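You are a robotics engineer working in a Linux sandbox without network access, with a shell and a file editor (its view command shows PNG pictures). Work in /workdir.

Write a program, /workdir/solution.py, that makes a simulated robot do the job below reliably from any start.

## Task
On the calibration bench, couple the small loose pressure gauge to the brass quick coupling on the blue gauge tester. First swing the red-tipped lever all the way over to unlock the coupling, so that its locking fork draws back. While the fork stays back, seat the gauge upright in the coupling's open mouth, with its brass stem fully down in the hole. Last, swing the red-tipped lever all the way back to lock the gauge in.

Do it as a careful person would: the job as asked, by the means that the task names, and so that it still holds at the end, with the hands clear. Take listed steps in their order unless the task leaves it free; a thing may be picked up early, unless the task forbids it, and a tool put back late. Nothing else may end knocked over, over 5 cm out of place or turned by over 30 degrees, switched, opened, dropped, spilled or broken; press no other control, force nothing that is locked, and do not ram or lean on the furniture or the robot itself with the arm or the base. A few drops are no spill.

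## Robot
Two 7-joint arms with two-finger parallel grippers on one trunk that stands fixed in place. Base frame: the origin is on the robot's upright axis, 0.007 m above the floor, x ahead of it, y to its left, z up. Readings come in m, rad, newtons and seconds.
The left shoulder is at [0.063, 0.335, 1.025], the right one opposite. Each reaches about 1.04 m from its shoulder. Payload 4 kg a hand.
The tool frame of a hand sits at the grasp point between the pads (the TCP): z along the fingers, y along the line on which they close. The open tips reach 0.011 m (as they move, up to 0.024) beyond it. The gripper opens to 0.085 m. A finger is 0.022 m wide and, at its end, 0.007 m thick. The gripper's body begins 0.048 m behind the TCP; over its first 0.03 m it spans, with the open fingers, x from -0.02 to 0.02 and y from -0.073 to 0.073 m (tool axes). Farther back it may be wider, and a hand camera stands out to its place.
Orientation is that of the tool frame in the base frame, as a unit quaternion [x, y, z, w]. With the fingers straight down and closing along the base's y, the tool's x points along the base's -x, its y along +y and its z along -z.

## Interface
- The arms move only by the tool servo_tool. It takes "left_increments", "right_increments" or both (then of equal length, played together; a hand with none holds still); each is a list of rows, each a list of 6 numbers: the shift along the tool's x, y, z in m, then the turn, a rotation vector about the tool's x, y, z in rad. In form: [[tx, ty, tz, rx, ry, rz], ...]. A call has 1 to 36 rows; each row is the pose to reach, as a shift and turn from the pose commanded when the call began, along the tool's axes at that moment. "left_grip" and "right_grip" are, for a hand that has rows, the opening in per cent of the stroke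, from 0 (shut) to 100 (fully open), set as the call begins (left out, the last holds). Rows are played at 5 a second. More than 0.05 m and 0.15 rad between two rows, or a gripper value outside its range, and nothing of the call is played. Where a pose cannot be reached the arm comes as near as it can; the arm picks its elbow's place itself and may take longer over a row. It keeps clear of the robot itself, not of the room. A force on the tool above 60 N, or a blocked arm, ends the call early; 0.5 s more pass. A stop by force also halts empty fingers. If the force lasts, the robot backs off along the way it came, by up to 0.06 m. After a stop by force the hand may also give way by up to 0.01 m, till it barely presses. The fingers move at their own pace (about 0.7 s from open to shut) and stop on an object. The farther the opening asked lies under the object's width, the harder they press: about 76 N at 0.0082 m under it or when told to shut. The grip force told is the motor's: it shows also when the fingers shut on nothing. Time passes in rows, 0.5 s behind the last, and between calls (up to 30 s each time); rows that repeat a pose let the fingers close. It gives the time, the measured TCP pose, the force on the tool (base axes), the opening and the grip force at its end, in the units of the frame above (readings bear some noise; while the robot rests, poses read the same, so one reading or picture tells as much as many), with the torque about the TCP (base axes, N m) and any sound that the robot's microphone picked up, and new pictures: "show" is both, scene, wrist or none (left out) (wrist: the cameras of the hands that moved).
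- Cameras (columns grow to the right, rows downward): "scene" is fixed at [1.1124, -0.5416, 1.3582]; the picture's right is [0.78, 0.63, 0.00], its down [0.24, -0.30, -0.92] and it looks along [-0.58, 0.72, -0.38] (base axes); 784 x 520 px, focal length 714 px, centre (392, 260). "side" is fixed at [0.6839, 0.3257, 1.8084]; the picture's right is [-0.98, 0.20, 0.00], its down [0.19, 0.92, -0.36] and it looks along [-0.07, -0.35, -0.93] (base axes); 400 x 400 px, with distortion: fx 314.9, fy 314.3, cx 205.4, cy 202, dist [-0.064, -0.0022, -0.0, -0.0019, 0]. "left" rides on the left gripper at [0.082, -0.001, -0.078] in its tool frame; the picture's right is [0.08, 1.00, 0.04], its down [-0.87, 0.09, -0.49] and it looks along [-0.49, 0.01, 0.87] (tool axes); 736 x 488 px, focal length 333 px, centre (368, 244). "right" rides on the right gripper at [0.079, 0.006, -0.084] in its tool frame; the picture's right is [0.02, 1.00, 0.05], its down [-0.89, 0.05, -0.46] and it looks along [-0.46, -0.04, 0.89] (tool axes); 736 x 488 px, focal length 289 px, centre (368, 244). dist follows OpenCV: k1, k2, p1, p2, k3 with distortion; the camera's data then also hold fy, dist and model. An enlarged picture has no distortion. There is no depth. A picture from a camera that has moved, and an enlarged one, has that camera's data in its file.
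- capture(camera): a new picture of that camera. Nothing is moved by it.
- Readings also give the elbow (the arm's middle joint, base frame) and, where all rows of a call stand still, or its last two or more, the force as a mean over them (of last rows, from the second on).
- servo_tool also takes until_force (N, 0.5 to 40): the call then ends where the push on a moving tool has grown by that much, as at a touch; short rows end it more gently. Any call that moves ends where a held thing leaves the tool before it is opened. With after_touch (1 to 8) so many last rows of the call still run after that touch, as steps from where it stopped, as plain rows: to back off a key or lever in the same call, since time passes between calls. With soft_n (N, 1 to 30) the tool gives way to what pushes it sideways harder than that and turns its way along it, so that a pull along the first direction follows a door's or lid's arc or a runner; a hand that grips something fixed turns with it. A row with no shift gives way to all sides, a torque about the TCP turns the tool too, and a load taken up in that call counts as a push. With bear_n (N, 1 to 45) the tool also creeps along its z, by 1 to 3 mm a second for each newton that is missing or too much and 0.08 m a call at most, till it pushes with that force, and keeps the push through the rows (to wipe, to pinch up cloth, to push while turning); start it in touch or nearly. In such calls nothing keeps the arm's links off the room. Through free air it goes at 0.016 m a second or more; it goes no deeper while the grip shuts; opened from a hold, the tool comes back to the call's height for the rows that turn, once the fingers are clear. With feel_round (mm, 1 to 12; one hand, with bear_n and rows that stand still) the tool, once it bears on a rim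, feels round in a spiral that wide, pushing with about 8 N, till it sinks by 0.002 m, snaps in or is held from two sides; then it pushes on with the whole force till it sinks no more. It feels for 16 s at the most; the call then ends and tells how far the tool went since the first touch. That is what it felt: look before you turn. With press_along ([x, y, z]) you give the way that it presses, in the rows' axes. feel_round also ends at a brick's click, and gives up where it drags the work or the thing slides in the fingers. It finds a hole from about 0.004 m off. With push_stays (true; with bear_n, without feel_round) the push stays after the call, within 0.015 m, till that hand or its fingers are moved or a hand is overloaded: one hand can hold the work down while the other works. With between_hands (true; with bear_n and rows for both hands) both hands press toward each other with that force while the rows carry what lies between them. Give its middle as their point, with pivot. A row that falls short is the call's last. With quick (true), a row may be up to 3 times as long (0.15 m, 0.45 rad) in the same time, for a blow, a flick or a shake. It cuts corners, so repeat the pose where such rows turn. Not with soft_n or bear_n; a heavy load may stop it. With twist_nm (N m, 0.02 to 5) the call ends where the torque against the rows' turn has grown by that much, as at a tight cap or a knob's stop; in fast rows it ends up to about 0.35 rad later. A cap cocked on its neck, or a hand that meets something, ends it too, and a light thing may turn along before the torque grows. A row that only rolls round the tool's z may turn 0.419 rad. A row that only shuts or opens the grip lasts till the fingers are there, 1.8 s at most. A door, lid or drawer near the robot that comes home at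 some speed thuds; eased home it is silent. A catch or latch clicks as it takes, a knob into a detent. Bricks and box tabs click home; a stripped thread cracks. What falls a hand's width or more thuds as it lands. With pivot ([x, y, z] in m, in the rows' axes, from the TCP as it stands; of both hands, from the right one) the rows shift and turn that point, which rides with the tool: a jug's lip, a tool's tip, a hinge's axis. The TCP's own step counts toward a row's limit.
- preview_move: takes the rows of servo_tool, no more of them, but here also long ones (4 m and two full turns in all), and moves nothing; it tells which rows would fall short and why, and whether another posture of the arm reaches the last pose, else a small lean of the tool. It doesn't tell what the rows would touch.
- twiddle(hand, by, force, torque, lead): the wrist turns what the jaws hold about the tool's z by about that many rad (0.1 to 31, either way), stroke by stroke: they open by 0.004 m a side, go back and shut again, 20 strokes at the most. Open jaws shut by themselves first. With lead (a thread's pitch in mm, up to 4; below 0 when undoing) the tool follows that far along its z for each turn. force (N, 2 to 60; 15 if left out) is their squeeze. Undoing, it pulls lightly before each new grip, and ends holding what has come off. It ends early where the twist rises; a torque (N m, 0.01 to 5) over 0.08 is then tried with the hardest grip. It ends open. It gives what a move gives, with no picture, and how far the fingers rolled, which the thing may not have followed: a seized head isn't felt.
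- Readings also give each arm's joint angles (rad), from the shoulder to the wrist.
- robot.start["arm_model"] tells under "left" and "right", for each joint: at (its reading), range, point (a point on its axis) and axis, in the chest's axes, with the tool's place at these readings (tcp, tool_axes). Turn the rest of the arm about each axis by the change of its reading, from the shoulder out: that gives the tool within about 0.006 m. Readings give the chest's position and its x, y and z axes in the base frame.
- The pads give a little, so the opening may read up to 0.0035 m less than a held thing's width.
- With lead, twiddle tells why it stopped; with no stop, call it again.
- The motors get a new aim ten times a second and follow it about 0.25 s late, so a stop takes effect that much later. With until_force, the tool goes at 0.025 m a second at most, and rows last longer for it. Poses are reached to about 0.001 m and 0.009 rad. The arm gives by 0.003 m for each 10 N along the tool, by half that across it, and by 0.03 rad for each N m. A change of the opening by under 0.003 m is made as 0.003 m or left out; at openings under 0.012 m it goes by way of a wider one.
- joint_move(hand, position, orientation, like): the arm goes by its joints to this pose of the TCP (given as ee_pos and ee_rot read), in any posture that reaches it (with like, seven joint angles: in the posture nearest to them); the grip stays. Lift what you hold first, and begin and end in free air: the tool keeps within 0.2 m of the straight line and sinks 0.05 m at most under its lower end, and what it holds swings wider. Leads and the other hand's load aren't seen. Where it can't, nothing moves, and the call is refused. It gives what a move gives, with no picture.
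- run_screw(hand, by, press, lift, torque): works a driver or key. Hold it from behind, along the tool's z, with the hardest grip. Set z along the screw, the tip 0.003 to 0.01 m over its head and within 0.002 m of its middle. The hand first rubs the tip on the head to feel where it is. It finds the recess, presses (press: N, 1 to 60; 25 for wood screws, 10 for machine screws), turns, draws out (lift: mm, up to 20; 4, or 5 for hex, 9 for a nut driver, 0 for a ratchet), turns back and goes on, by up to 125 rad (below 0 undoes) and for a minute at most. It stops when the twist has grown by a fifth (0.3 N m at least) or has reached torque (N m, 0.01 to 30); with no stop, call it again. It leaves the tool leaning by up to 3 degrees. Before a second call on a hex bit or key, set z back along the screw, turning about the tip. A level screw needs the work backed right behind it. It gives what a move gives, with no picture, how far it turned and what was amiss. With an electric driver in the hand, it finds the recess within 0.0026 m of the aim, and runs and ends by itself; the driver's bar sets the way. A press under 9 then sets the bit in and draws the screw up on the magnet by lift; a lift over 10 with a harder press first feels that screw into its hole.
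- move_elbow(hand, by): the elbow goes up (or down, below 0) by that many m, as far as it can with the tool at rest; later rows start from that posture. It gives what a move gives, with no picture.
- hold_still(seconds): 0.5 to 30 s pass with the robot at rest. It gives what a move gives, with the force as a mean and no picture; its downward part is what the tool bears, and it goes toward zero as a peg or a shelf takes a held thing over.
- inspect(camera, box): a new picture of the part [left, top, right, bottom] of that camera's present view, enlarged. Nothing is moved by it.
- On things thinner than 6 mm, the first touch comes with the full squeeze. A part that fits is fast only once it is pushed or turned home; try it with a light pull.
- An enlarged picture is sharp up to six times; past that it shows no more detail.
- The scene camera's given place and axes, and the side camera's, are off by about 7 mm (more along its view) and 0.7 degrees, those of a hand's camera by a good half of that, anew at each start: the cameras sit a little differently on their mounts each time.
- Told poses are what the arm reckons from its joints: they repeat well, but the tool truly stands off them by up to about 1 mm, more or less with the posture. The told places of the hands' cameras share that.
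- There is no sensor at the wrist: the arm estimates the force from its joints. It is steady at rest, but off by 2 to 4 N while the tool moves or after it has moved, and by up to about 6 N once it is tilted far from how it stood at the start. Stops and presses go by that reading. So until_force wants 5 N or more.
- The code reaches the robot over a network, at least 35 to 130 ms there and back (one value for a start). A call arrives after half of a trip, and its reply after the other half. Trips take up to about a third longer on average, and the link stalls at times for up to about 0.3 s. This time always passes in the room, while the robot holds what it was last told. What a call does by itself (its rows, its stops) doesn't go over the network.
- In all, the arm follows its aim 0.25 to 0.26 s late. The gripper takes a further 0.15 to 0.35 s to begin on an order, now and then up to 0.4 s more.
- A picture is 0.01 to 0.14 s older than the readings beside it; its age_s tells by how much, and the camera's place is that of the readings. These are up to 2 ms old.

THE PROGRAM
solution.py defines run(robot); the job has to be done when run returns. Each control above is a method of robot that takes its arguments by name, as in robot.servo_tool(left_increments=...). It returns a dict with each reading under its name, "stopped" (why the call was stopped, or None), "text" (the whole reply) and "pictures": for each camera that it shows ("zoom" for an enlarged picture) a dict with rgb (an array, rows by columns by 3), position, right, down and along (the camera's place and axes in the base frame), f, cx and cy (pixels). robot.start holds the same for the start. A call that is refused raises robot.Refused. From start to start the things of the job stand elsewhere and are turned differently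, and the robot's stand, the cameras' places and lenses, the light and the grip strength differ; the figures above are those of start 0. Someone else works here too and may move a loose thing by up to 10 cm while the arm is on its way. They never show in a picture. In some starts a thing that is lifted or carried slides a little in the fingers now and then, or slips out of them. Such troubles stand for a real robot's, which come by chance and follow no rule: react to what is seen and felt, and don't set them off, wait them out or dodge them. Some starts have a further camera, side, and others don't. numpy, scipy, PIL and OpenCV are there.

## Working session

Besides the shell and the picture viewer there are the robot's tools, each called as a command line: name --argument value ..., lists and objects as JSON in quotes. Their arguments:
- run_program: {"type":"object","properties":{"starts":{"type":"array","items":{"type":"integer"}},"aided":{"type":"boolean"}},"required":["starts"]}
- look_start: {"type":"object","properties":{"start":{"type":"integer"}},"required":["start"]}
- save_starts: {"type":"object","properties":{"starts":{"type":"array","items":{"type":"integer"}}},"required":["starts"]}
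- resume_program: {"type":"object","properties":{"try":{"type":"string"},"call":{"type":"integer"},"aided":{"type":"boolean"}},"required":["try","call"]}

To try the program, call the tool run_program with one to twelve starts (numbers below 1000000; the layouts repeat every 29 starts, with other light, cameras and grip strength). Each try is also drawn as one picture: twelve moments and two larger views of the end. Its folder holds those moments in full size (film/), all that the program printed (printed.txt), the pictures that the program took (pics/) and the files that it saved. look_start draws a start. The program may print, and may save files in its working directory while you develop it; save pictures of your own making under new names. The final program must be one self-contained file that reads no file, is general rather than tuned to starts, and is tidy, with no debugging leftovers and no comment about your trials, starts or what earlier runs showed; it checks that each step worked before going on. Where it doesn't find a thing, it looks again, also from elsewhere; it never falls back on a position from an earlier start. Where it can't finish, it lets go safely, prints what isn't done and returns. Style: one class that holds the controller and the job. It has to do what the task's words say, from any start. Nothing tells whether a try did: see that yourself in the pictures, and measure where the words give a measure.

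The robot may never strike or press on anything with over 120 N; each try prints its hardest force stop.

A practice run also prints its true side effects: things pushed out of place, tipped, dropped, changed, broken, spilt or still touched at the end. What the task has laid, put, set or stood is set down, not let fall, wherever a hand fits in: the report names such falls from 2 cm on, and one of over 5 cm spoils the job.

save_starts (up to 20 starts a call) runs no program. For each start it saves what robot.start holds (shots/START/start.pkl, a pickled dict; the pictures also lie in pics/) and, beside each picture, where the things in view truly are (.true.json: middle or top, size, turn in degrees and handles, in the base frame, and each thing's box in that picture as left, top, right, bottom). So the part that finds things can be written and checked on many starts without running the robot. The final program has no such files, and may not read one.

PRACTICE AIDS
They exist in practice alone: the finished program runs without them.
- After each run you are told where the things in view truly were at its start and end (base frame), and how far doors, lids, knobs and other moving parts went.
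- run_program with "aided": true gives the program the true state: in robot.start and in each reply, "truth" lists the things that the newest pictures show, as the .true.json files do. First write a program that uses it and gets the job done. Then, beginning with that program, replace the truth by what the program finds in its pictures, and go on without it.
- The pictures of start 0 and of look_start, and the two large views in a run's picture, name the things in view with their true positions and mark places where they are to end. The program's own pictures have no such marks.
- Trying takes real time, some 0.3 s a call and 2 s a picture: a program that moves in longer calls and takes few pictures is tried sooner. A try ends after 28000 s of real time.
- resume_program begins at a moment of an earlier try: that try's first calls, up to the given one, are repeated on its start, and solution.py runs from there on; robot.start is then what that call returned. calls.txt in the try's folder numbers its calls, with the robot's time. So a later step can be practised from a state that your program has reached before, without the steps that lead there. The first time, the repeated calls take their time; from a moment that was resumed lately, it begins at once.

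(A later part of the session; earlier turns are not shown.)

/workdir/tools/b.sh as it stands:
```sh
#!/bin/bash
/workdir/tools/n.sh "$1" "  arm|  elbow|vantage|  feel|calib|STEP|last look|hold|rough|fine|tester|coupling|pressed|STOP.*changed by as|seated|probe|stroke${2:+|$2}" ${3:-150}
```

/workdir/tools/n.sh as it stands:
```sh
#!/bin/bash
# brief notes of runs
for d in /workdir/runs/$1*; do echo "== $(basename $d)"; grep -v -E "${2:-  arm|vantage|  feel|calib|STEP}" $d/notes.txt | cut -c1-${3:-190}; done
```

run_program --starts '[27,33,35,37,38,39,43,46]' --aided true

```text
start 27: the program ran to its end; ended at 786 s after 406 calls; force stops 0; side effects: gauge is still touched; picture: runs/027_start27/film.png
truly, at the start (base frame, m): gauge comparator port lock middle [0.875, 0.077, 0.943], turned to 80.0 degrees (shut 0.0, open 80.0); pressure gauge middle [0.921, -0.102, 0.903], turned -40.0 degrees; gauge comparator test port top [0.903, 0.136, 0.952], turned -85.0 degrees; gauge comparator screw pump middle [0.641, 0.215, 0.995], turned to -0.0 degrees (shut 0.0, open 3600.0); temperature probe middle [0.777, -0.18, 0.93], turned -61.0 degrees; temperature probe middle [0.783, -0.246, 0.93], turned -104.0 degrees; temperature probe middle [0.769, -0.326, 0.93], turned -85.0 degrees; gauge comparator vent valve middle [0.77, 0.336, 0.92], turned to 0.0 degrees (shut 0.0, open 90.0)
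truly, at the end (base frame, m): gauge comparator port lock middle [0.908, 0.08, 0.971], turned to 0.0 degrees (shut 0.0, open 80.0); pressure gauge middle [0.522, 0.472, 1.334], turned 16.0 degrees; gauge comparator test port top [0.903, 0.136, 0.952], turned -85.0 degrees; gauge comparator screw pump middle [0.641, 0.215, 0.995], turned to 0.0 degrees (shut 0.0, open 3600.0); temperature probe middle [0.769, -0.326, 0.93], turned -85.0 degrees
truly, parts that move: gauge comparator port lock turns from 0 (shut) to 80 (open) degrees: 80 at the start, -0 to 80 on the way, 0 at the end; gauge comparator screw pump turns from 0 (shut) to 3600 (open) degrees: -0 at the start, -0 to -0 on the way, 0 at the end; gauge comparator vent valve turns from 0 (shut) to 90 (open) degrees: 0 at the start, 0 to 0 on the way, 0 at the end; dry block calibrator power switch turns from 0 (shut) to 56 (open) degrees: -0 at the start, -0 to -0 on the way, -0 at the end; dry block calibrator heat knob turns from 0 (shut) to 120 (open) degrees: 0 at the start, 0 to 0 on the way, 0 at the end; gauge comparator locking fork slides from 0 (shut) to 18 (open) mm: 18 at the start, -0 to 18 on the way, 0 at the end; calibration bench gauges drawer slides from 0 (shut) to 326 (open) mm: 0 at the start, 0 to 0 on the way, 0 at the end; calibration bench sensors drawer slides from 0 (shut) to 326 (open) mm: 45.1 at the start, 45.1 to 45.1 on the way, 45.1 at the end
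Not done: seating the gauge, locking the gauge in (it found no way there; nothing moved).
Not done: drawing the hands back.

start 33: the program ran to its end; ended at 993 s after 537 calls; force stops 0; side effects: none; picture: runs/027_start33/film.png
truly, at the start (base frame, m): gauge comparator port lock middle [0.887, 0.018, 0.944], turned to 80.0 degrees (shut 0.0, open 80.0); pressure gauge middle [0.847, -0.135, 0.905], turned -41.0 degrees; gauge comparator test port top [0.914, 0.077, 0.954], turned -84.0 degrees; gauge comparator screw pump middle [0.651, 0.151, 0.996], turned to -0.0 degrees (shut 0.0, open 3600.0); gauge comparator vent valve middle [0.778, 0.275, 0.922], turned to 0.0 degrees (shut 0.0, open 90.0)
truly, at the end (base frame, m): gauge comparator port lock middle [0.887, 0.018, 0.944], turned to 80.0 degrees (shut 0.0, open 80.0); pressure gauge middle [0.913, 0.076, 1.005], turned -54.0 degrees; gauge comparator test port top [0.914, 0.077, 0.954], turned -84.0 degrees; temperature probe middle [0.768, -0.387, 0.932], turned -75.0 degrees; temperature probe middle [0.761, -0.315, 0.932], turned -96.0 degrees
truly, parts that move: gauge comparator port lock turns from 0 (shut) to 80 (open) degrees: 80 at the start, -0 to 80 on the way, 80 at the end; gauge comparator screw pump turns from 0 (shut) to 3600 (open) degrees: -0 at the start, -0 to -0 on the way, -0 at the end; gauge comparator vent valve turns from 0 (shut) to 90 (open) degrees: 0 at the start, 0 to 0 on the way, 0 at the end; dry block calibrator power switch turns from 0 (shut) to 56 (open) degrees: -0 at the start, -0 to -0 on the way, -0 at the end; dry block calibrator heat knob turns from 0 (shut) to 120 (open) degrees: 0 at the start, 0 to 0 on the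 way, 0 at the end; gauge comparator locking fork slides from 0 (shut) to 18 (open) mm: 18 at the start, -0 to 18 on the way, 18 at the end; calibration bench gauges drawer slides from 0 (shut) to 326 (open) mm: 61 at the start, 61 to 61 on the way, 61 at the end; calibration bench sensors drawer slides from 0 (shut) to 326 (open) mm: 0 at the start, 0 to 0 on the way, 0 at the end

start 35: the program ran to its end; ended at 232 s after 116 calls; force stops 0; side effects: gauge on the floor; gauge broken; picture: runs/027_start35/film.png
truly, at the start (base frame, m): gauge comparator port lock middle [0.836, 0.06, 0.948], turned to 80.0 degrees (shut 0.0, open 80.0); pressure gauge middle [0.698, -0.056, 0.908], turned -92.0 degrees; gauge comparator test port top [0.865, 0.118, 0.957], turned -86.0 degrees; gauge comparator screw pump middle [0.605, 0.201, 1.0], turned to -0.0 degrees (shut 0.0, open 3600.0); temperature probe middle [0.716, -0.202, 0.935], turned -86.0 degrees; temperature probe middle [0.72, -0.272, 0.935], turned -86.0 degrees
truly, at the end (base frame, m): gauge comparator port lock middle [0.869, 0.062, 0.976], turned to 0.1 degrees (shut 0.0, open 80.0); pressure gauge middle [-0.138, -0.38, 0.019], turned 79.0 degrees; gauge comparator test port top [0.865, 0.118, 0.957], turned -86.0 degrees; temperature probe middle [0.725, -0.342, 0.935], turned -86.0 degrees; temperature probe middle [0.72, -0.272, 0.935], turned -86.0 degrees; gauge comparator screw pump middle [0.605, 0.201, 1.0], turned to -0.0 degrees (shut 0.0, open 3600.0); temperature probe middle [0.716, -0.202, 0.935], turned -86.0 degrees
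truly, parts that move: gauge comparator port lock turns from 0 (shut) to 80 (open) degrees: 80 at the start, -0 to 80 on the way, 0.1 at the end; gauge comparator screw pump turns from 0 (shut) to 3600 (open) degrees: -0 at the start, -0 to -0 on the way, -0 at the end; gauge comparator vent valve turns from 0 (shut) to 90 (open) degrees: 0 at the start, 0 to 0 on the way, 0 at the end; dry block calibrator power switch turns from 0 (shut) to 56 (open) degrees: -0 at the start, -0 to -0 on the way, -0 at the end; dry block calibrator heat knob turns from 0 (shut) to 120 (open) degrees: 0 at the start, 0 to 0 on the way, 0 at the end; gauge comparator locking fork slides from 0 (shut) to 18 (open) mm: 18 at the start, 0 to 18 on the way, 0 at the end; calibration bench gauges drawer slides from 0 (shut) to 326 (open) mm: 0 at the start, 0 to 0 on the way, 0 at the end; calibration bench sensors drawer slides from 0 (shut) to 326 (open) mm: 0 at the start, 0 to 0 on the way, 0 at the end
Not done: seating the gauge, locking the gauge in (on the floor).

start 37: the program ran to its end; ended at 482 s after 238 calls; force stops 0; side effects: none; picture: runs/027_start37/film.png
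truly, at the start (base frame, m): gauge comparator port lock middle [0.86, 0.025, 0.94], turned to 80.0 degrees (shut 0.0, open 80.0); pressure gauge middle [0.732, -0.092, 0.9], turned 22.0 degrees; gauge comparator test port top [0.894, 0.08, 0.949], turned -91.0 degrees; gauge comparator screw pump middle [0.64, 0.184, 0.991], turned to -0.0 degrees (shut 0.0, open 3600.0); temperature probe middle [0.709, -0.177, 0.927], turned -61.0 degrees; temperature probe middle [0.696, -0.298, 0.927], turned -106.0 degrees
truly, at the end (base frame, m): gauge comparator port lock middle [0.86, 0.025, 0.94], turned to 80.0 degrees (shut 0.0, open 80.0); pressure gauge middle [0.895, 0.081, 1.0], turned 110.0 degrees; gauge comparator test port top [0.894, 0.08, 0.949], turned -91.0 degrees; temperature probe middle [0.723, -0.402, 0.927], turned -70.0 degrees; temperature probe middle [0.696, -0.298, 0.927], turned -106.0 degrees; gauge comparator screw pump middle [0.64, 0.184, 0.991], turned to -0.0 degrees (shut 0.0, open 3600.0)
truly, parts that move: gauge comparator port lock turns from 0 (shut) to 80 (open) degrees: 80 at the start, -0 to 80 on the way, 80 at the end; gauge comparator screw pump turns from 0 (shut) to 3600 (open) degrees: -0 at the start, -0 to -0 on the way, -0 at the end; dry block calibrator power switch turns from 0 (shut) to 56 (open) degrees: -0 at the start, -0 to -0 on the way, -0 at the end; dry block calibrator heat knob turns from 0 (shut) to 120 (open) degrees: 0 at the start, 0 to 0 on the way, 0 at the end; gauge comparator locking fork slides from 0 (shut) to 18 (open) mm: 18 at the start, -0 to 18 on the way, 18 at the end; calibration bench gauges drawer slides from 0 (shut) to 326 (open) mm: 54.6 at the start, 54.6 to 54.6 on the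 way, 54.6 at the end; gauge comparator vent valve turns from 0 (shut) to 90 (open) degrees: 0 at the start, 0 to 0 on the way, 0 at the end; calibration bench sensors drawer slides from 0 (shut) to 326 (open) mm: 0 at the start, 0 to 0 on the way, 0 at the end

start 38: the program ran to its end; ended at 240 s after 117 calls; force stops 0; side effects: gauge on the floor; gauge broken; picture: runs/027_start38/film.png
truly, at the start (base frame, m): gauge comparator port lock middle [0.821, 0.033, 0.944], turned to 80.0 degrees (shut 0.0, open 80.0); pressure gauge middle [0.631, 0.04, 0.904], turned 38.0 degrees; gauge comparator test port top [0.848, 0.092, 0.953], turned -84.0 degrees; gauge comparator screw pump middle [0.585, 0.167, 0.995], turned to -0.0 degrees (shut 0.0, open 3600.0); temperature probe middle [0.709, -0.233, 0.931], turned -84.0 degrees; temperature probe middle [0.715, -0.303, 0.931], turned -84.0 degrees; gauge comparator vent valve middle [0.712, 0.29, 0.921], turned to 0.0 degrees (shut 0.0, open 90.0); temperature probe middle [0.722, -0.372, 0.931], turned -84.0 degrees
truly, at the end (base frame, m): gauge comparator port lock middle [0.853, 0.036, 0.971], turned to 0.2 degrees (shut 0.0, open 80.0); pressure gauge middle [0.559, -0.788, 0.015], turned 126.0 degrees; gauge comparator test port top [0.848, 0.092, 0.953], turned -84.0 degrees; temperature probe middle [0.722, -0.372, 0.931], turned -84.0 degrees; temperature probe middle [0.715, -0.303, 0.931], turned -84.0 degrees; temperature probe middle [0.709, -0.233, 0.931], turned -84.0 degrees; gauge comparator screw pump middle [0.585, 0.167, 0.995], turned to -0.0 degrees (shut 0.0, open 3600.0)
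truly, parts that move: gauge comparator port lock turns from 0 (shut) to 80 (open) degrees: 80 at the start, -0 to 80 on the way, 0.2 at the end; gauge comparator screw pump turns from 0 (shut) to 3600 (open) degrees: -0 at the start, -0 to -0 on the way, -0 at the end; gauge comparator vent valve turns from 0 (shut) to 90 (open) degrees: 0 at the start, 0 to 0 on the way, 0 at the end; dry block calibrator power switch turns from 0 (shut) to 56 (open) degrees: -0 at the start, -0 to -0 on the way, -0 at the end; dry block calibrator heat knob turns from 0 (shut) to 120 (open) degrees: 0 at the start, 0 to 0 on the way, 0 at the end; gauge comparator locking fork slides from 0 (shut) to 18 (open) mm: 18 at the start, 0 to 18 on the way, 0 at the end; calibration bench gauges drawer slides from 0 (shut) to 326 (open) mm: 0 at the start, 0 to 0 on the way, 0 at the end; calibration bench sensors drawer slides from 0 (shut) to 326 (open) mm: 0 at the start, 0 to 0 on the way, 0 at the end
Not done: seating the gauge, locking the gauge in (on the floor).

start 39: the program ran to its end; ended at 235 s after 113 calls; force stops 0; side effects: gauge on the floor; gauge broken; picture: runs/027_start39/film.png
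truly, at the start (base frame, m): gauge comparator port lock middle [0.816, -0.02, 0.95], turned to 80.0 degrees (shut 0.0, open 80.0); pressure gauge middle [0.657, -0.069, 0.91], turned -4.0 degrees; gauge comparator test port top [0.853, 0.034, 0.959], turned -94.0 degrees; gauge comparator screw pump middle [0.606, 0.153, 1.001], turned to -0.0 degrees (shut 0.0, open 3600.0); temperature probe middle [0.659, -0.262, 0.937], turned -94.0 degrees; temperature probe middle [0.653, -0.332, 0.937], turned -94.0 degrees; temperature probe middle [0.648, -0.402, 0.937], turned -94.0 degrees; gauge comparator vent valve middle [0.753, 0.252, 0.927], turned to 0.0 degrees (shut 0.0, open 90.0); dry block calibrator power switch middle [0.779, -0.3, 0.909], turned to -0.0 degrees (shut 0.0, open 56.0)
truly, at the end (base frame, m): gauge comparator port lock middle [0.848, -0.022, 0.977], turned to 0.2 degrees (shut 0.0, open 80.0); pressure gauge middle [0.785, -0.088, 0.021], turned 150.0 degrees; gauge comparator test port top [0.853, 0.034, 0.959], turned -94.0 degrees; temperature probe middle [0.648, -0.402, 0.937], turned -94.0 degrees; temperature probe middle [0.653, -0.332, 0.937], turned -94.0 degrees; temperature probe middle [0.659, -0.262, 0.937], turned -94.0 degrees; gauge comparator screw pump middle [0.606, 0.153, 1.001], turned to -0.0 degrees (shut 0.0, open 3600.0)
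truly, parts that move: gauge comparator port lock turns from 0 (shut) to 80 (open) degrees: 80 at the start, -0 to 80 on the way, 0.2 at the end; gauge comparator screw pump turns from 0 (shut) to 3600 (open) degrees: -0 at the start, -0 to -0 on the way, -0 at the end; gauge comparator vent valve turns from 0 (shut) to 90 (open) degrees: 0 at the start, 0 to 0 on the way, 0 at the end; dry block calibrator power switch turns from 0 (shut) to 56 (open) degrees: -0 at the start, -0 to -0 on the way, -0 at the end; dry block calibrator heat knob turns from 0 (shut) to 120 (open) degrees: 0 at the start, 0 to 0 on the way, 0 at the end; gauge comparator locking fork slides from 0 (shut) to 18 (open) mm: 18 at the start, 0 to 18 on the way, 0.1 at the end; calibration bench gauges drawer slides from 0 (shut) to 326 (open) mm: 0 at the start, 0 to 0 on the way, 0 at the end; calibration bench sensors drawer slides from 0 (shut) to 326 (open) mm: -0 at the start, -0 to -0 on the way, -0 at the end
Not done: seating the gauge, locking the gauge in (on the floor).

start 43: the program ran to its end; ended at 441 s after 215 calls; force stops 0; side effects: probe tipped; probe on the floor; probe was pushed out of place; picture: runs/027_start43/film.png
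truly, at the start (base frame, m): gauge comparator port lock middle [0.848, 0.128, 0.942], turned to 80.0 degrees (shut 0.0, open 80.0); pressure gauge middle [0.693, -0.056, 0.902], turned -163.0 degrees; gauge comparator test port top [0.876, 0.187, 0.951], turned -85.0 degrees; gauge comparator screw pump middle [0.614, 0.265, 0.994], turned to -0.0 degrees (shut 0.0, open 3600.0); temperature probe middle [0.719, -0.112, 0.929], turned -102.0 degrees; gauge comparator vent valve middle [0.743, 0.386, 0.92], turned to 0.0 degrees (shut 0.0, open 90.0); temperature probe middle [0.762, -0.181, 0.929], turned -54.0 degrees
truly, at the end (base frame, m): gauge comparator port lock middle [0.881, 0.131, 0.97], turned to 0.0 degrees (shut 0.0, open 80.0); pressure gauge middle [0.831, -0.133, 0.869], turned 138.0 degrees; gauge comparator test port top [0.876, 0.187, 0.951], turned -85.0 degrees; gauge comparator screw pump middle [0.614, 0.265, 0.994], turned to -0.0 degrees (shut 0.0, open 3600.0); temperature probe middle [0.779, -0.317, 0.929], turned -137.0 degrees
truly, parts that move: gauge comparator port lock turns from 0 (shut) to 80 (open) degrees: 80 at the start, -0 to 80 on the way, 0 at the end; gauge comparator screw pump turns from 0 (shut) to 3600 (open) degrees: -0 at the start, -0 to -0 on the way, -0 at the end; gauge comparator vent valve turns from 0 (shut) to 90 (open) degrees: 0 at the start, 0 to 0 on the way, 0 at the end; dry block calibrator power switch turns from 0 (shut) to 56 (open) degrees: -0 at the start, -0 to -0 on the way, -0 at the end; dry block calibrator heat knob turns from 0 (shut) to 120 (open) degrees: 0 at the start, 0 to 0 on the way, 0 at the end; gauge comparator locking fork slides from 0 (shut) to 18 (open) mm: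 18 at the start, -0 to 18 on the way, 0 at the end; calibration bench gauges drawer slides from 0 (shut) to 326 (open) mm: 55.4 at the start, 55.4 to 55.4 on the way, 55.4 at the end; vibration calibrator power switch turns from 0 (shut) to 56 (open) degrees: -0 at the start, -0 to -0 on the way, -0 at the end
Not done: seating the gauge, locking the gauge in (no grip on the gauge is free).

start 46: the program ran to its end; ended at 553 s after 284 calls; force stops 0; side effects: none; picture: runs/027_start46/film.png
truly, at the start (base frame, m): gauge comparator port lock middle [0.775, 0.073, 0.933], turned to 80.0 degrees (shut 0.0, open 80.0); pressure gauge middle [0.686, -0.248, 0.893], turned -75.0 degrees; gauge comparator test port top [0.81, 0.128, 0.942], turned -93.0 degrees; gauge comparator screw pump middle [0.56, 0.239, 0.984], turned to -0.0 degrees (shut 0.0, open 3600.0); temperature probe middle [0.611, -0.224, 0.92], turned -108.0 degrees; temperature probe middle [0.645, -0.152, 0.92], turned -93.0 degrees; temperature probe middle [0.62, -0.314, 0.92], turned -93.0 degrees
truly, at the end (base frame, m): gauge comparator port lock middle [0.775, 0.073, 0.933], turned to 80.0 degrees (shut 0.0, open 80.0); pressure gauge middle [0.81, 0.128, 0.993], turned 168.0 degrees; gauge comparator test port top [0.81, 0.128, 0.942], turned -93.0 degrees; temperature probe middle [0.62, -0.314, 0.92], turned -93.0 degrees; temperature probe middle [0.611, -0.224, 0.92], turned -108.0 degrees; gauge comparator screw pump middle [0.56, 0.239, 0.984], turned to -0.0 degrees (shut 0.0, open 3600.0)
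truly, parts that move: gauge comparator port lock turns from 0 (shut) to 80 (open) degrees: 80 at the start, 0 to 80 on the way, 80 at the end; gauge comparator screw pump turns from 0 (shut) to 3600 (open) degrees: -0 at the start, -0 to -0 on the way, -0 at the end; gauge comparator vent valve turns from 0 (shut) to 90 (open) degrees: 0 at the start, 0 to 0 on the way, 0 at the end; dry block calibrator heat knob turns from 0 (shut) to 120 (open) degrees: 0 at the start, 0 to 0 on the way, 0 at the end; dry block calibrator power switch turns from 0 (shut) to 56 (open) degrees: -0 at the start, -0 to -0 on the way, -0 at the end; gauge comparator locking fork slides from 0 (shut) to 18 (open) mm: 18 at the start, 0 to 18 on the way, 18 at the end; calibration bench gauges drawer slides from 0 (shut) to 326 (open) mm: 0 at the start, 0 to 0 on the way, 0 at the end; calibration bench sensors drawer slides from 0 (shut) to 326 (open) mm: 0 at the start, 0 to 0 on the way, 0 at the end
```

```bash
cd /workdir; tools/b.sh 027_start27 " load " 170 | head -42; tools/b.sh 027_start33 " load " 150 | head -40
```

```text
== 027_start27
199/101 pick left 0.024 0 cost 0.815 (az -38 tilt 80 roll 0) seat (az 5 tilt 80 roll 0)
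244/119 FORCED DROP
246/120 LOST None 0.0281 {'name': 'pressure gauge', 'centre': [0.842, -0.052, 0.902], 'size': [0.068, 0.024, 0.102], 'yaw': 2.0, 'tilt': 169, 'foot_top_z': [0.846, 0.959]
251/122 SETBACK the gauge slipped out of the fingers
313/157 pick left 0.024 0 cost 9.3 (az 2 tilt 69 roll -0) seat False
353/173 SETBACK there is no free place for the gauge
676/352 SETBACK the gauge is not in sight
733/380 SHORT left hand would fall short: row 3, 4, 5, 6, 7, 8, 9, 10, 11 (row 3: joint 1 at its end (1 is at the shoulder); short by 0.007 m and 0.017 rad; another postu
784/404 SETBACK it found no way there; nothing moved
784/405 SETBACK it found no way there; nothing moved
784/406 SETBACK it found no way there; nothing moved
== 027_start33
163/87 pick left 0.024 0 cost 0.455 (az -41 tilt 60 roll 0) seat (az -14 tilt 60 roll -0)
187/102 FORCED DROP
190/103 LOST None 0.0285 {'name': 'pressure gauge', 'centre': [0.889, -0.078, 0.866], 'size': [0.068, 0.024, 0.102], 'yaw': -80.0, 'tilt': 90, 'foot_t
194/105 SETBACK the gauge slipped out of the fingers
252/139 pick right 0.068 3.0 cost 14.2 (az 8 tilt 59 roll -2) seat False
270/149 aside 11.5 [-170.0 -120.0 12.0] (az 70 tilt 60 roll 0)
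337/187 pick right 0.068 2.7 cost 9.3 (az 36 tilt 18 roll 6) seat (az 11 tilt 104 roll 47)
412/225 pick right 0.068 2.7 cost 14.7 (az 30 tilt 30 roll 0) seat False
427/234 aside 9.9 [-170.0 -160.0 12.0] (az 65 tilt 30 roll 0)
498/273 pick left 0.068 2.7 cost 8.7 (az -24 tilt 30 roll 0) seat (az 3 tilt 69 roll 131)
562/305 STOP stopped in row 2 (left hand): the arm was blocked (arm near the other  [-1.6 1.0 -0.1]
588/315 held 0.492 at [0.8 -0.4 205.2] tilt 0.28 yaw 115.7 off [2.3 1.7 2.6] foot [1.9 1.7 2.6] stem 0.382 | err [1.5 1.0 2.5] tilt 4 yaw -65.0
617/333 held 0.499 at [-0.7 -4.5 201.3] tilt 4.1 yaw 115.5 off [0.9 -4.4 -1.2] foot [-0.6 -0.3 -1.0] stem 0.439 | err [1.7 -2.2 0.7] tilt 4 yaw -65.0
640/348 held 0.528 at [-0.5 -0.7 201.0] tilt 0.177 yaw 115.0 off [-0.4 -1.0 0.5] foot [-0.5 -0.8 0.5] stem 0.433 | err [1.8 -3.1 2.0] tilt 0 yaw -65.0
666/363 held 0.523 at [0.3 -0.2 201.2] tilt 0.257 yaw 114.9 off [-0.0 -0.1 -0.2] foot [0.0 0.1 -0.2] stem 0.435 | err [1.7 -3.5 1.1] tilt 0 yaw -65.0
683/373 NO WAY right
699/377 NO WAY right
699/377 SHUN right (az 16 tilt 88 roll -0)
710/383 held 0.55 at [0.9 -1.0 200.7] tilt 2.0 yaw 114.9 off [0.4 -0.5 -1.2] foot [-0.4 1.6 -1.2] stem 0.435 | err [2.0 -2.7 1.3] tilt 2 yaw -65.0
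732/398 held 0.545 at [-0.2 0.5 202.2] tilt 0.122 yaw 114.6 off [0.2 -0.1 0.6] foot [0.1 -0.0 0.6] stem 0.415 | err [2.0 -3.0 1.3] tilt 0 yaw -65.0
745/403 SHUN left (az 1 tilt 72 roll 125)
745/403 aside 2.4 [-170.0 -120.0 68.0] (az 7 tilt 72 roll 125)
745/404 SHORT left hand would fall short: row 21, 22, 23, 24, 25 (row 21: the arm would meet the other arm; short by 0.007 m and 0.0 rad; no clear pos
755/410 SHORT left hand would fall short: row 22, 23, 24 (row 22: the arm would meet the other arm; short by 0.005 m and 0.0 rad; no clear posture rea
755/410 SHUN left (az 7 tilt 72 roll 125)
755/410 SETBACK there is no free place for the gauge
755/410 aside 3.1 [-110.0 -160.0 68.0] (az 7 tilt 72 roll 125)
755/411 SHORT left hand would fall short: row 26 (row 26: the arm would meet the other arm; short by 0.029 m and 0.0 rad; no clear posture reaches the
757/413 SHORT left hand would fall short: row 26 (row 26: the arm would meet the other arm; short by 0.028 m and 0.0 rad; no clear posture reaches the
757/413 SHUN left (az 7 tilt 72 roll 125)
765/416 aside 4.2 [-80.0 -200.0 68.0] (az -13 tilt 72 roll 125)
833/453 pick right 0.068 1.6 cost 3.5 (az 1 tilt 73 roll -32) seat (az 25 tilt 73 roll -32)
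868/474 SHORT left hand would fall short: row 16, 17, 18, 19, 20, 21, 22 (row 16: joint 1 at its end (1 is at the shoulder); short by 0.016 m and 0.03
891/484 held 0.507 at [2.8 -1.0 203.6] tilt 0.555 yaw 127.4 off [0.5 2.7 -0.8] foot [1.0 2.6 -0.8] stem 0.337 | err [1.1 0.6 -1.7] tilt 0 yaw -54.0
```

```bash
cd /workdir; sed -n '/313\/157 pick/,/676\/352/p' runs/027_start27/notes.txt | grep -v -E "probe|vantage" | cut -c1-180 | head -14; grep -B1 '313/157 pick' runs/027_start27/notes.txt | cut -c1-170| head -1;  sed -n '/733\/380/,$p' runs/027_start27/notes.txt | grep -v -E "probe|vantage|rough" | cut -c1-250 | head -20; echo; sed -n '/337\/187 pick/,/412\/225/p' runs/027_start33/notes.txt | grep -v -E "probe|vantage" | cut -c1-140 | head -6; sed -n '/498\/273 pick/,/745\/403/p' runs/027_start33/notes.txt | grep -E "pressed|last look|STOP" | cut -c1-140 | head -24
```

```text
313/157 pick left 0.024 0 cost 9.3 (az 2 tilt 69 roll -0) seat False
335/162   arm right [-0.1 -0.2 0.1 1.5 -0.0 1.0 0.0] elbow z 144.0 off 0.175 0.262
346/168   arm left [0.8 1.0 0.2 1.3 1.8 0.6 -2.4] elbow z 124.0 off 1.5 0.336
346/169 last look 4 0.615 [0.6 -0.3 0.4]
351/171 hold 0.0241 44.5 [1.2 0.5 -1.2] [0.2 0.4 0.2]
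353/173 load 0.527 at [-84.2 -180.7 94.1] tilt 169.0 yaw -178.5 off [-3.7 -0.1 -0.3] foot [-3.7 -0.1 -0.3] | err [-4.4 0.4 0.4] tilt 169 yaw 2.0
353/173 SETBACK there is no free place for the gauge
353/173 STEP seating the gauge
368/180   arm right [0.2 0.2 -0.2 1.6 0.1 0.5 -0.1] elbow z 143.4 off 1.3 0.223
370/183   arm right [0.9 0.5 0.2 1.3 0.6 0.9 -1.1] elbow z 140.0 off 0.354 0.198
374/187   arm right [-0.6 0.7 -1.1 1.2 0.2 0.9 0.6] elbow z 135.2 off 1.3 0.339
377/190   arm right [-0.8 0.4 -1.1 2.0 0.0 0.1 0.4] elbow z 142.0 off 1.1 0.356
380/193   arm right [1.5 0.3 1.1 2.0 -0.2 0.1 -0.1] elbow z 142.7 off 0.758 0.478
380/194 rough 0.226 at [-135.3 -67.1 33.2] tilt 4.3 yaw -175.2 | err [253.7 -411.3 -466.2] tilt 150 yaw 17.0
313/157 fine 0.593 at [-80.1 -181.5 34.3] tilt 169.0 yaw -178.3 stem 0.418 | err [-0.4 0.0 0.5] tilt 169 yaw 2.0
733/380 SHORT left hand would fall short: row 3, 4, 5, 6, 7, 8, 9, 10, 11 (row 3: joint 1 at its end (1 is at the shoulder); short by 0.007 m and 0.017 rad; another posture of the arm reaches the last pose) [3.1 -1.2 2.1 1.2 2.1 0.3 -1.2]
738/382   elbow left 0.0738 [3.0 -0.6 2.5 1.6 2.4 0.2 -2.1] 136.5 1.2
750/386   arm left [-0.3 -0.2 0.0 1.5 -0.0 1.0 0.0] elbow z 144.0 off 0.482 0.151
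759/391   arm left [0.6 0.8 -0.5 0.9 1.2 0.9 -1.2] elbow z 131.8 off 2.0 0.197
759/392 fine 0.147 at [43.2 -304.0 77.5] tilt 12.8 yaw 154.6 stem 0.0671 | err [234.3 -16.1 -207.5] tilt 155 yaw -12.0
768/395   arm left [0.9 0.5 -0.4 2.0 1.4 1.1 -2.3] elbow z 140.5 off 0.54 0.308
777/400   elbow left 0.106 [-0.8 0.4 -0.4 1.9 2.1 -1.0 -1.1] 141.9 0.87
777/400   arm left [-0.8 0.4 -0.4 1.9 2.1 -1.0 -1.1] elbow z 141.9 off 0.87 0.439
777/401 fine 0.177 at [-309.4 2.8 56.2] tilt 158.0 yaw 91.3 stem 0.0924 | err [51.2 -166.2 -127.5] tilt 154 yaw -56.0
784/404 SETBACK it found no way there; nothing moved
784/404 STEP seating the gauge
784/405 SETBACK it found no way there; nothing moved
784/405 STEP seating the gauge
784/406 SETBACK it found no way there; nothing moved

337/187 pick right 0.068 2.7 cost 9.3 (az 36 tilt 18 roll 6) seat (az 11 tilt 104 roll 47)
345/191   elbow right 0.0573 [0.4 0.7 -0.2 1.5 -2.4 -0.5 2.3] 134.7 0.306
347/192   arm right [0.1 1.1 -0.9 0.8 -2.4 -1.2 3.1] elbow z 123.6 off 0.906 0.307
347/193 last look 4 0.0149 [1.7 -5.5 1.2]
365/197   arm right [-0.2 -0.2 -0.0 1.5 -0.0 1.0 0.0] elbow z 144.0 off 0.595 0.256
369/200   arm right [0.0 0.0 -0.3 1.8 -0.0 0.5 0.0] elbow z 144.5 off 1.7 0.271
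531/285 last look 4 0.587 [-2.0 -1.1 -1.1]
562/305 STOP stopped in row 2 (left hand): the arm was blocked (arm near the other  [-1.6 1.0 -0.1]
594/317 STOP stopped in row 8 (left hand): the force on the tool changed by as much [2.0 0.0 5.2]
594/317 pressed [0.2 -0.3 21.2] [2.0 0.0 5.2] [0.9 0.1 1.0]
600/319 STOP stopped in row 22 (left hand): the force on the tool changed by as muc [1.6 -0.6 3.7]
600/319 pressed [2.3 -0.2 1.1] [1.6 -0.6 3.7] [0.9 0.1 1.0]
600/320 last look 4 0 [0.0 0.0 0.0]
624/335 STOP stopped in row 21 (left hand): the force on the tool changed by as muc [1.4 2.0 3.8]
624/335 pressed [0.0 0.1 0.8] [1.4 2.0 3.8] [0.9 0.1 1.0]
624/336 last look 4 0 [0.0 0.0 0.0]
650/350 STOP stopped in row 22 (left hand): the force on the tool changed by as muc [2.6 -0.7 5.0]
650/350 pressed [-0.3 -0.0 0.7] [2.6 -0.7 5.0] [0.9 0.1 1.0]
650/351 last look 4 0 [0.0 0.0 0.0]
674/365 STOP stopped in row 23 (left hand): the force on the tool changed by as muc [0.8 1.5 5.0]
674/365 pressed [-0.5 -0.3 0.5] [0.8 1.5 5.0] [0.9 0.1 1.0]
674/366 last look 4 0 [0.0 0.0 0.0]
717/385 STOP stopped in row 24 (left hand): the force on the tool changed by as muc [1.4 -0.5 3.6]
717/385 pressed [-0.4 0.4 0.2] [1.4 -0.5 3.6] [0.9 0.1 1.0]
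717/386 last look 4 0 [0.0 0.0 0.0]
740/400 pressed [-0.5 0.6 0.2] [0.2 0.2 9.6] [0.9 0.1 1.0]
740/401 last look 4 0 [0.0 0.0 0.0]
```

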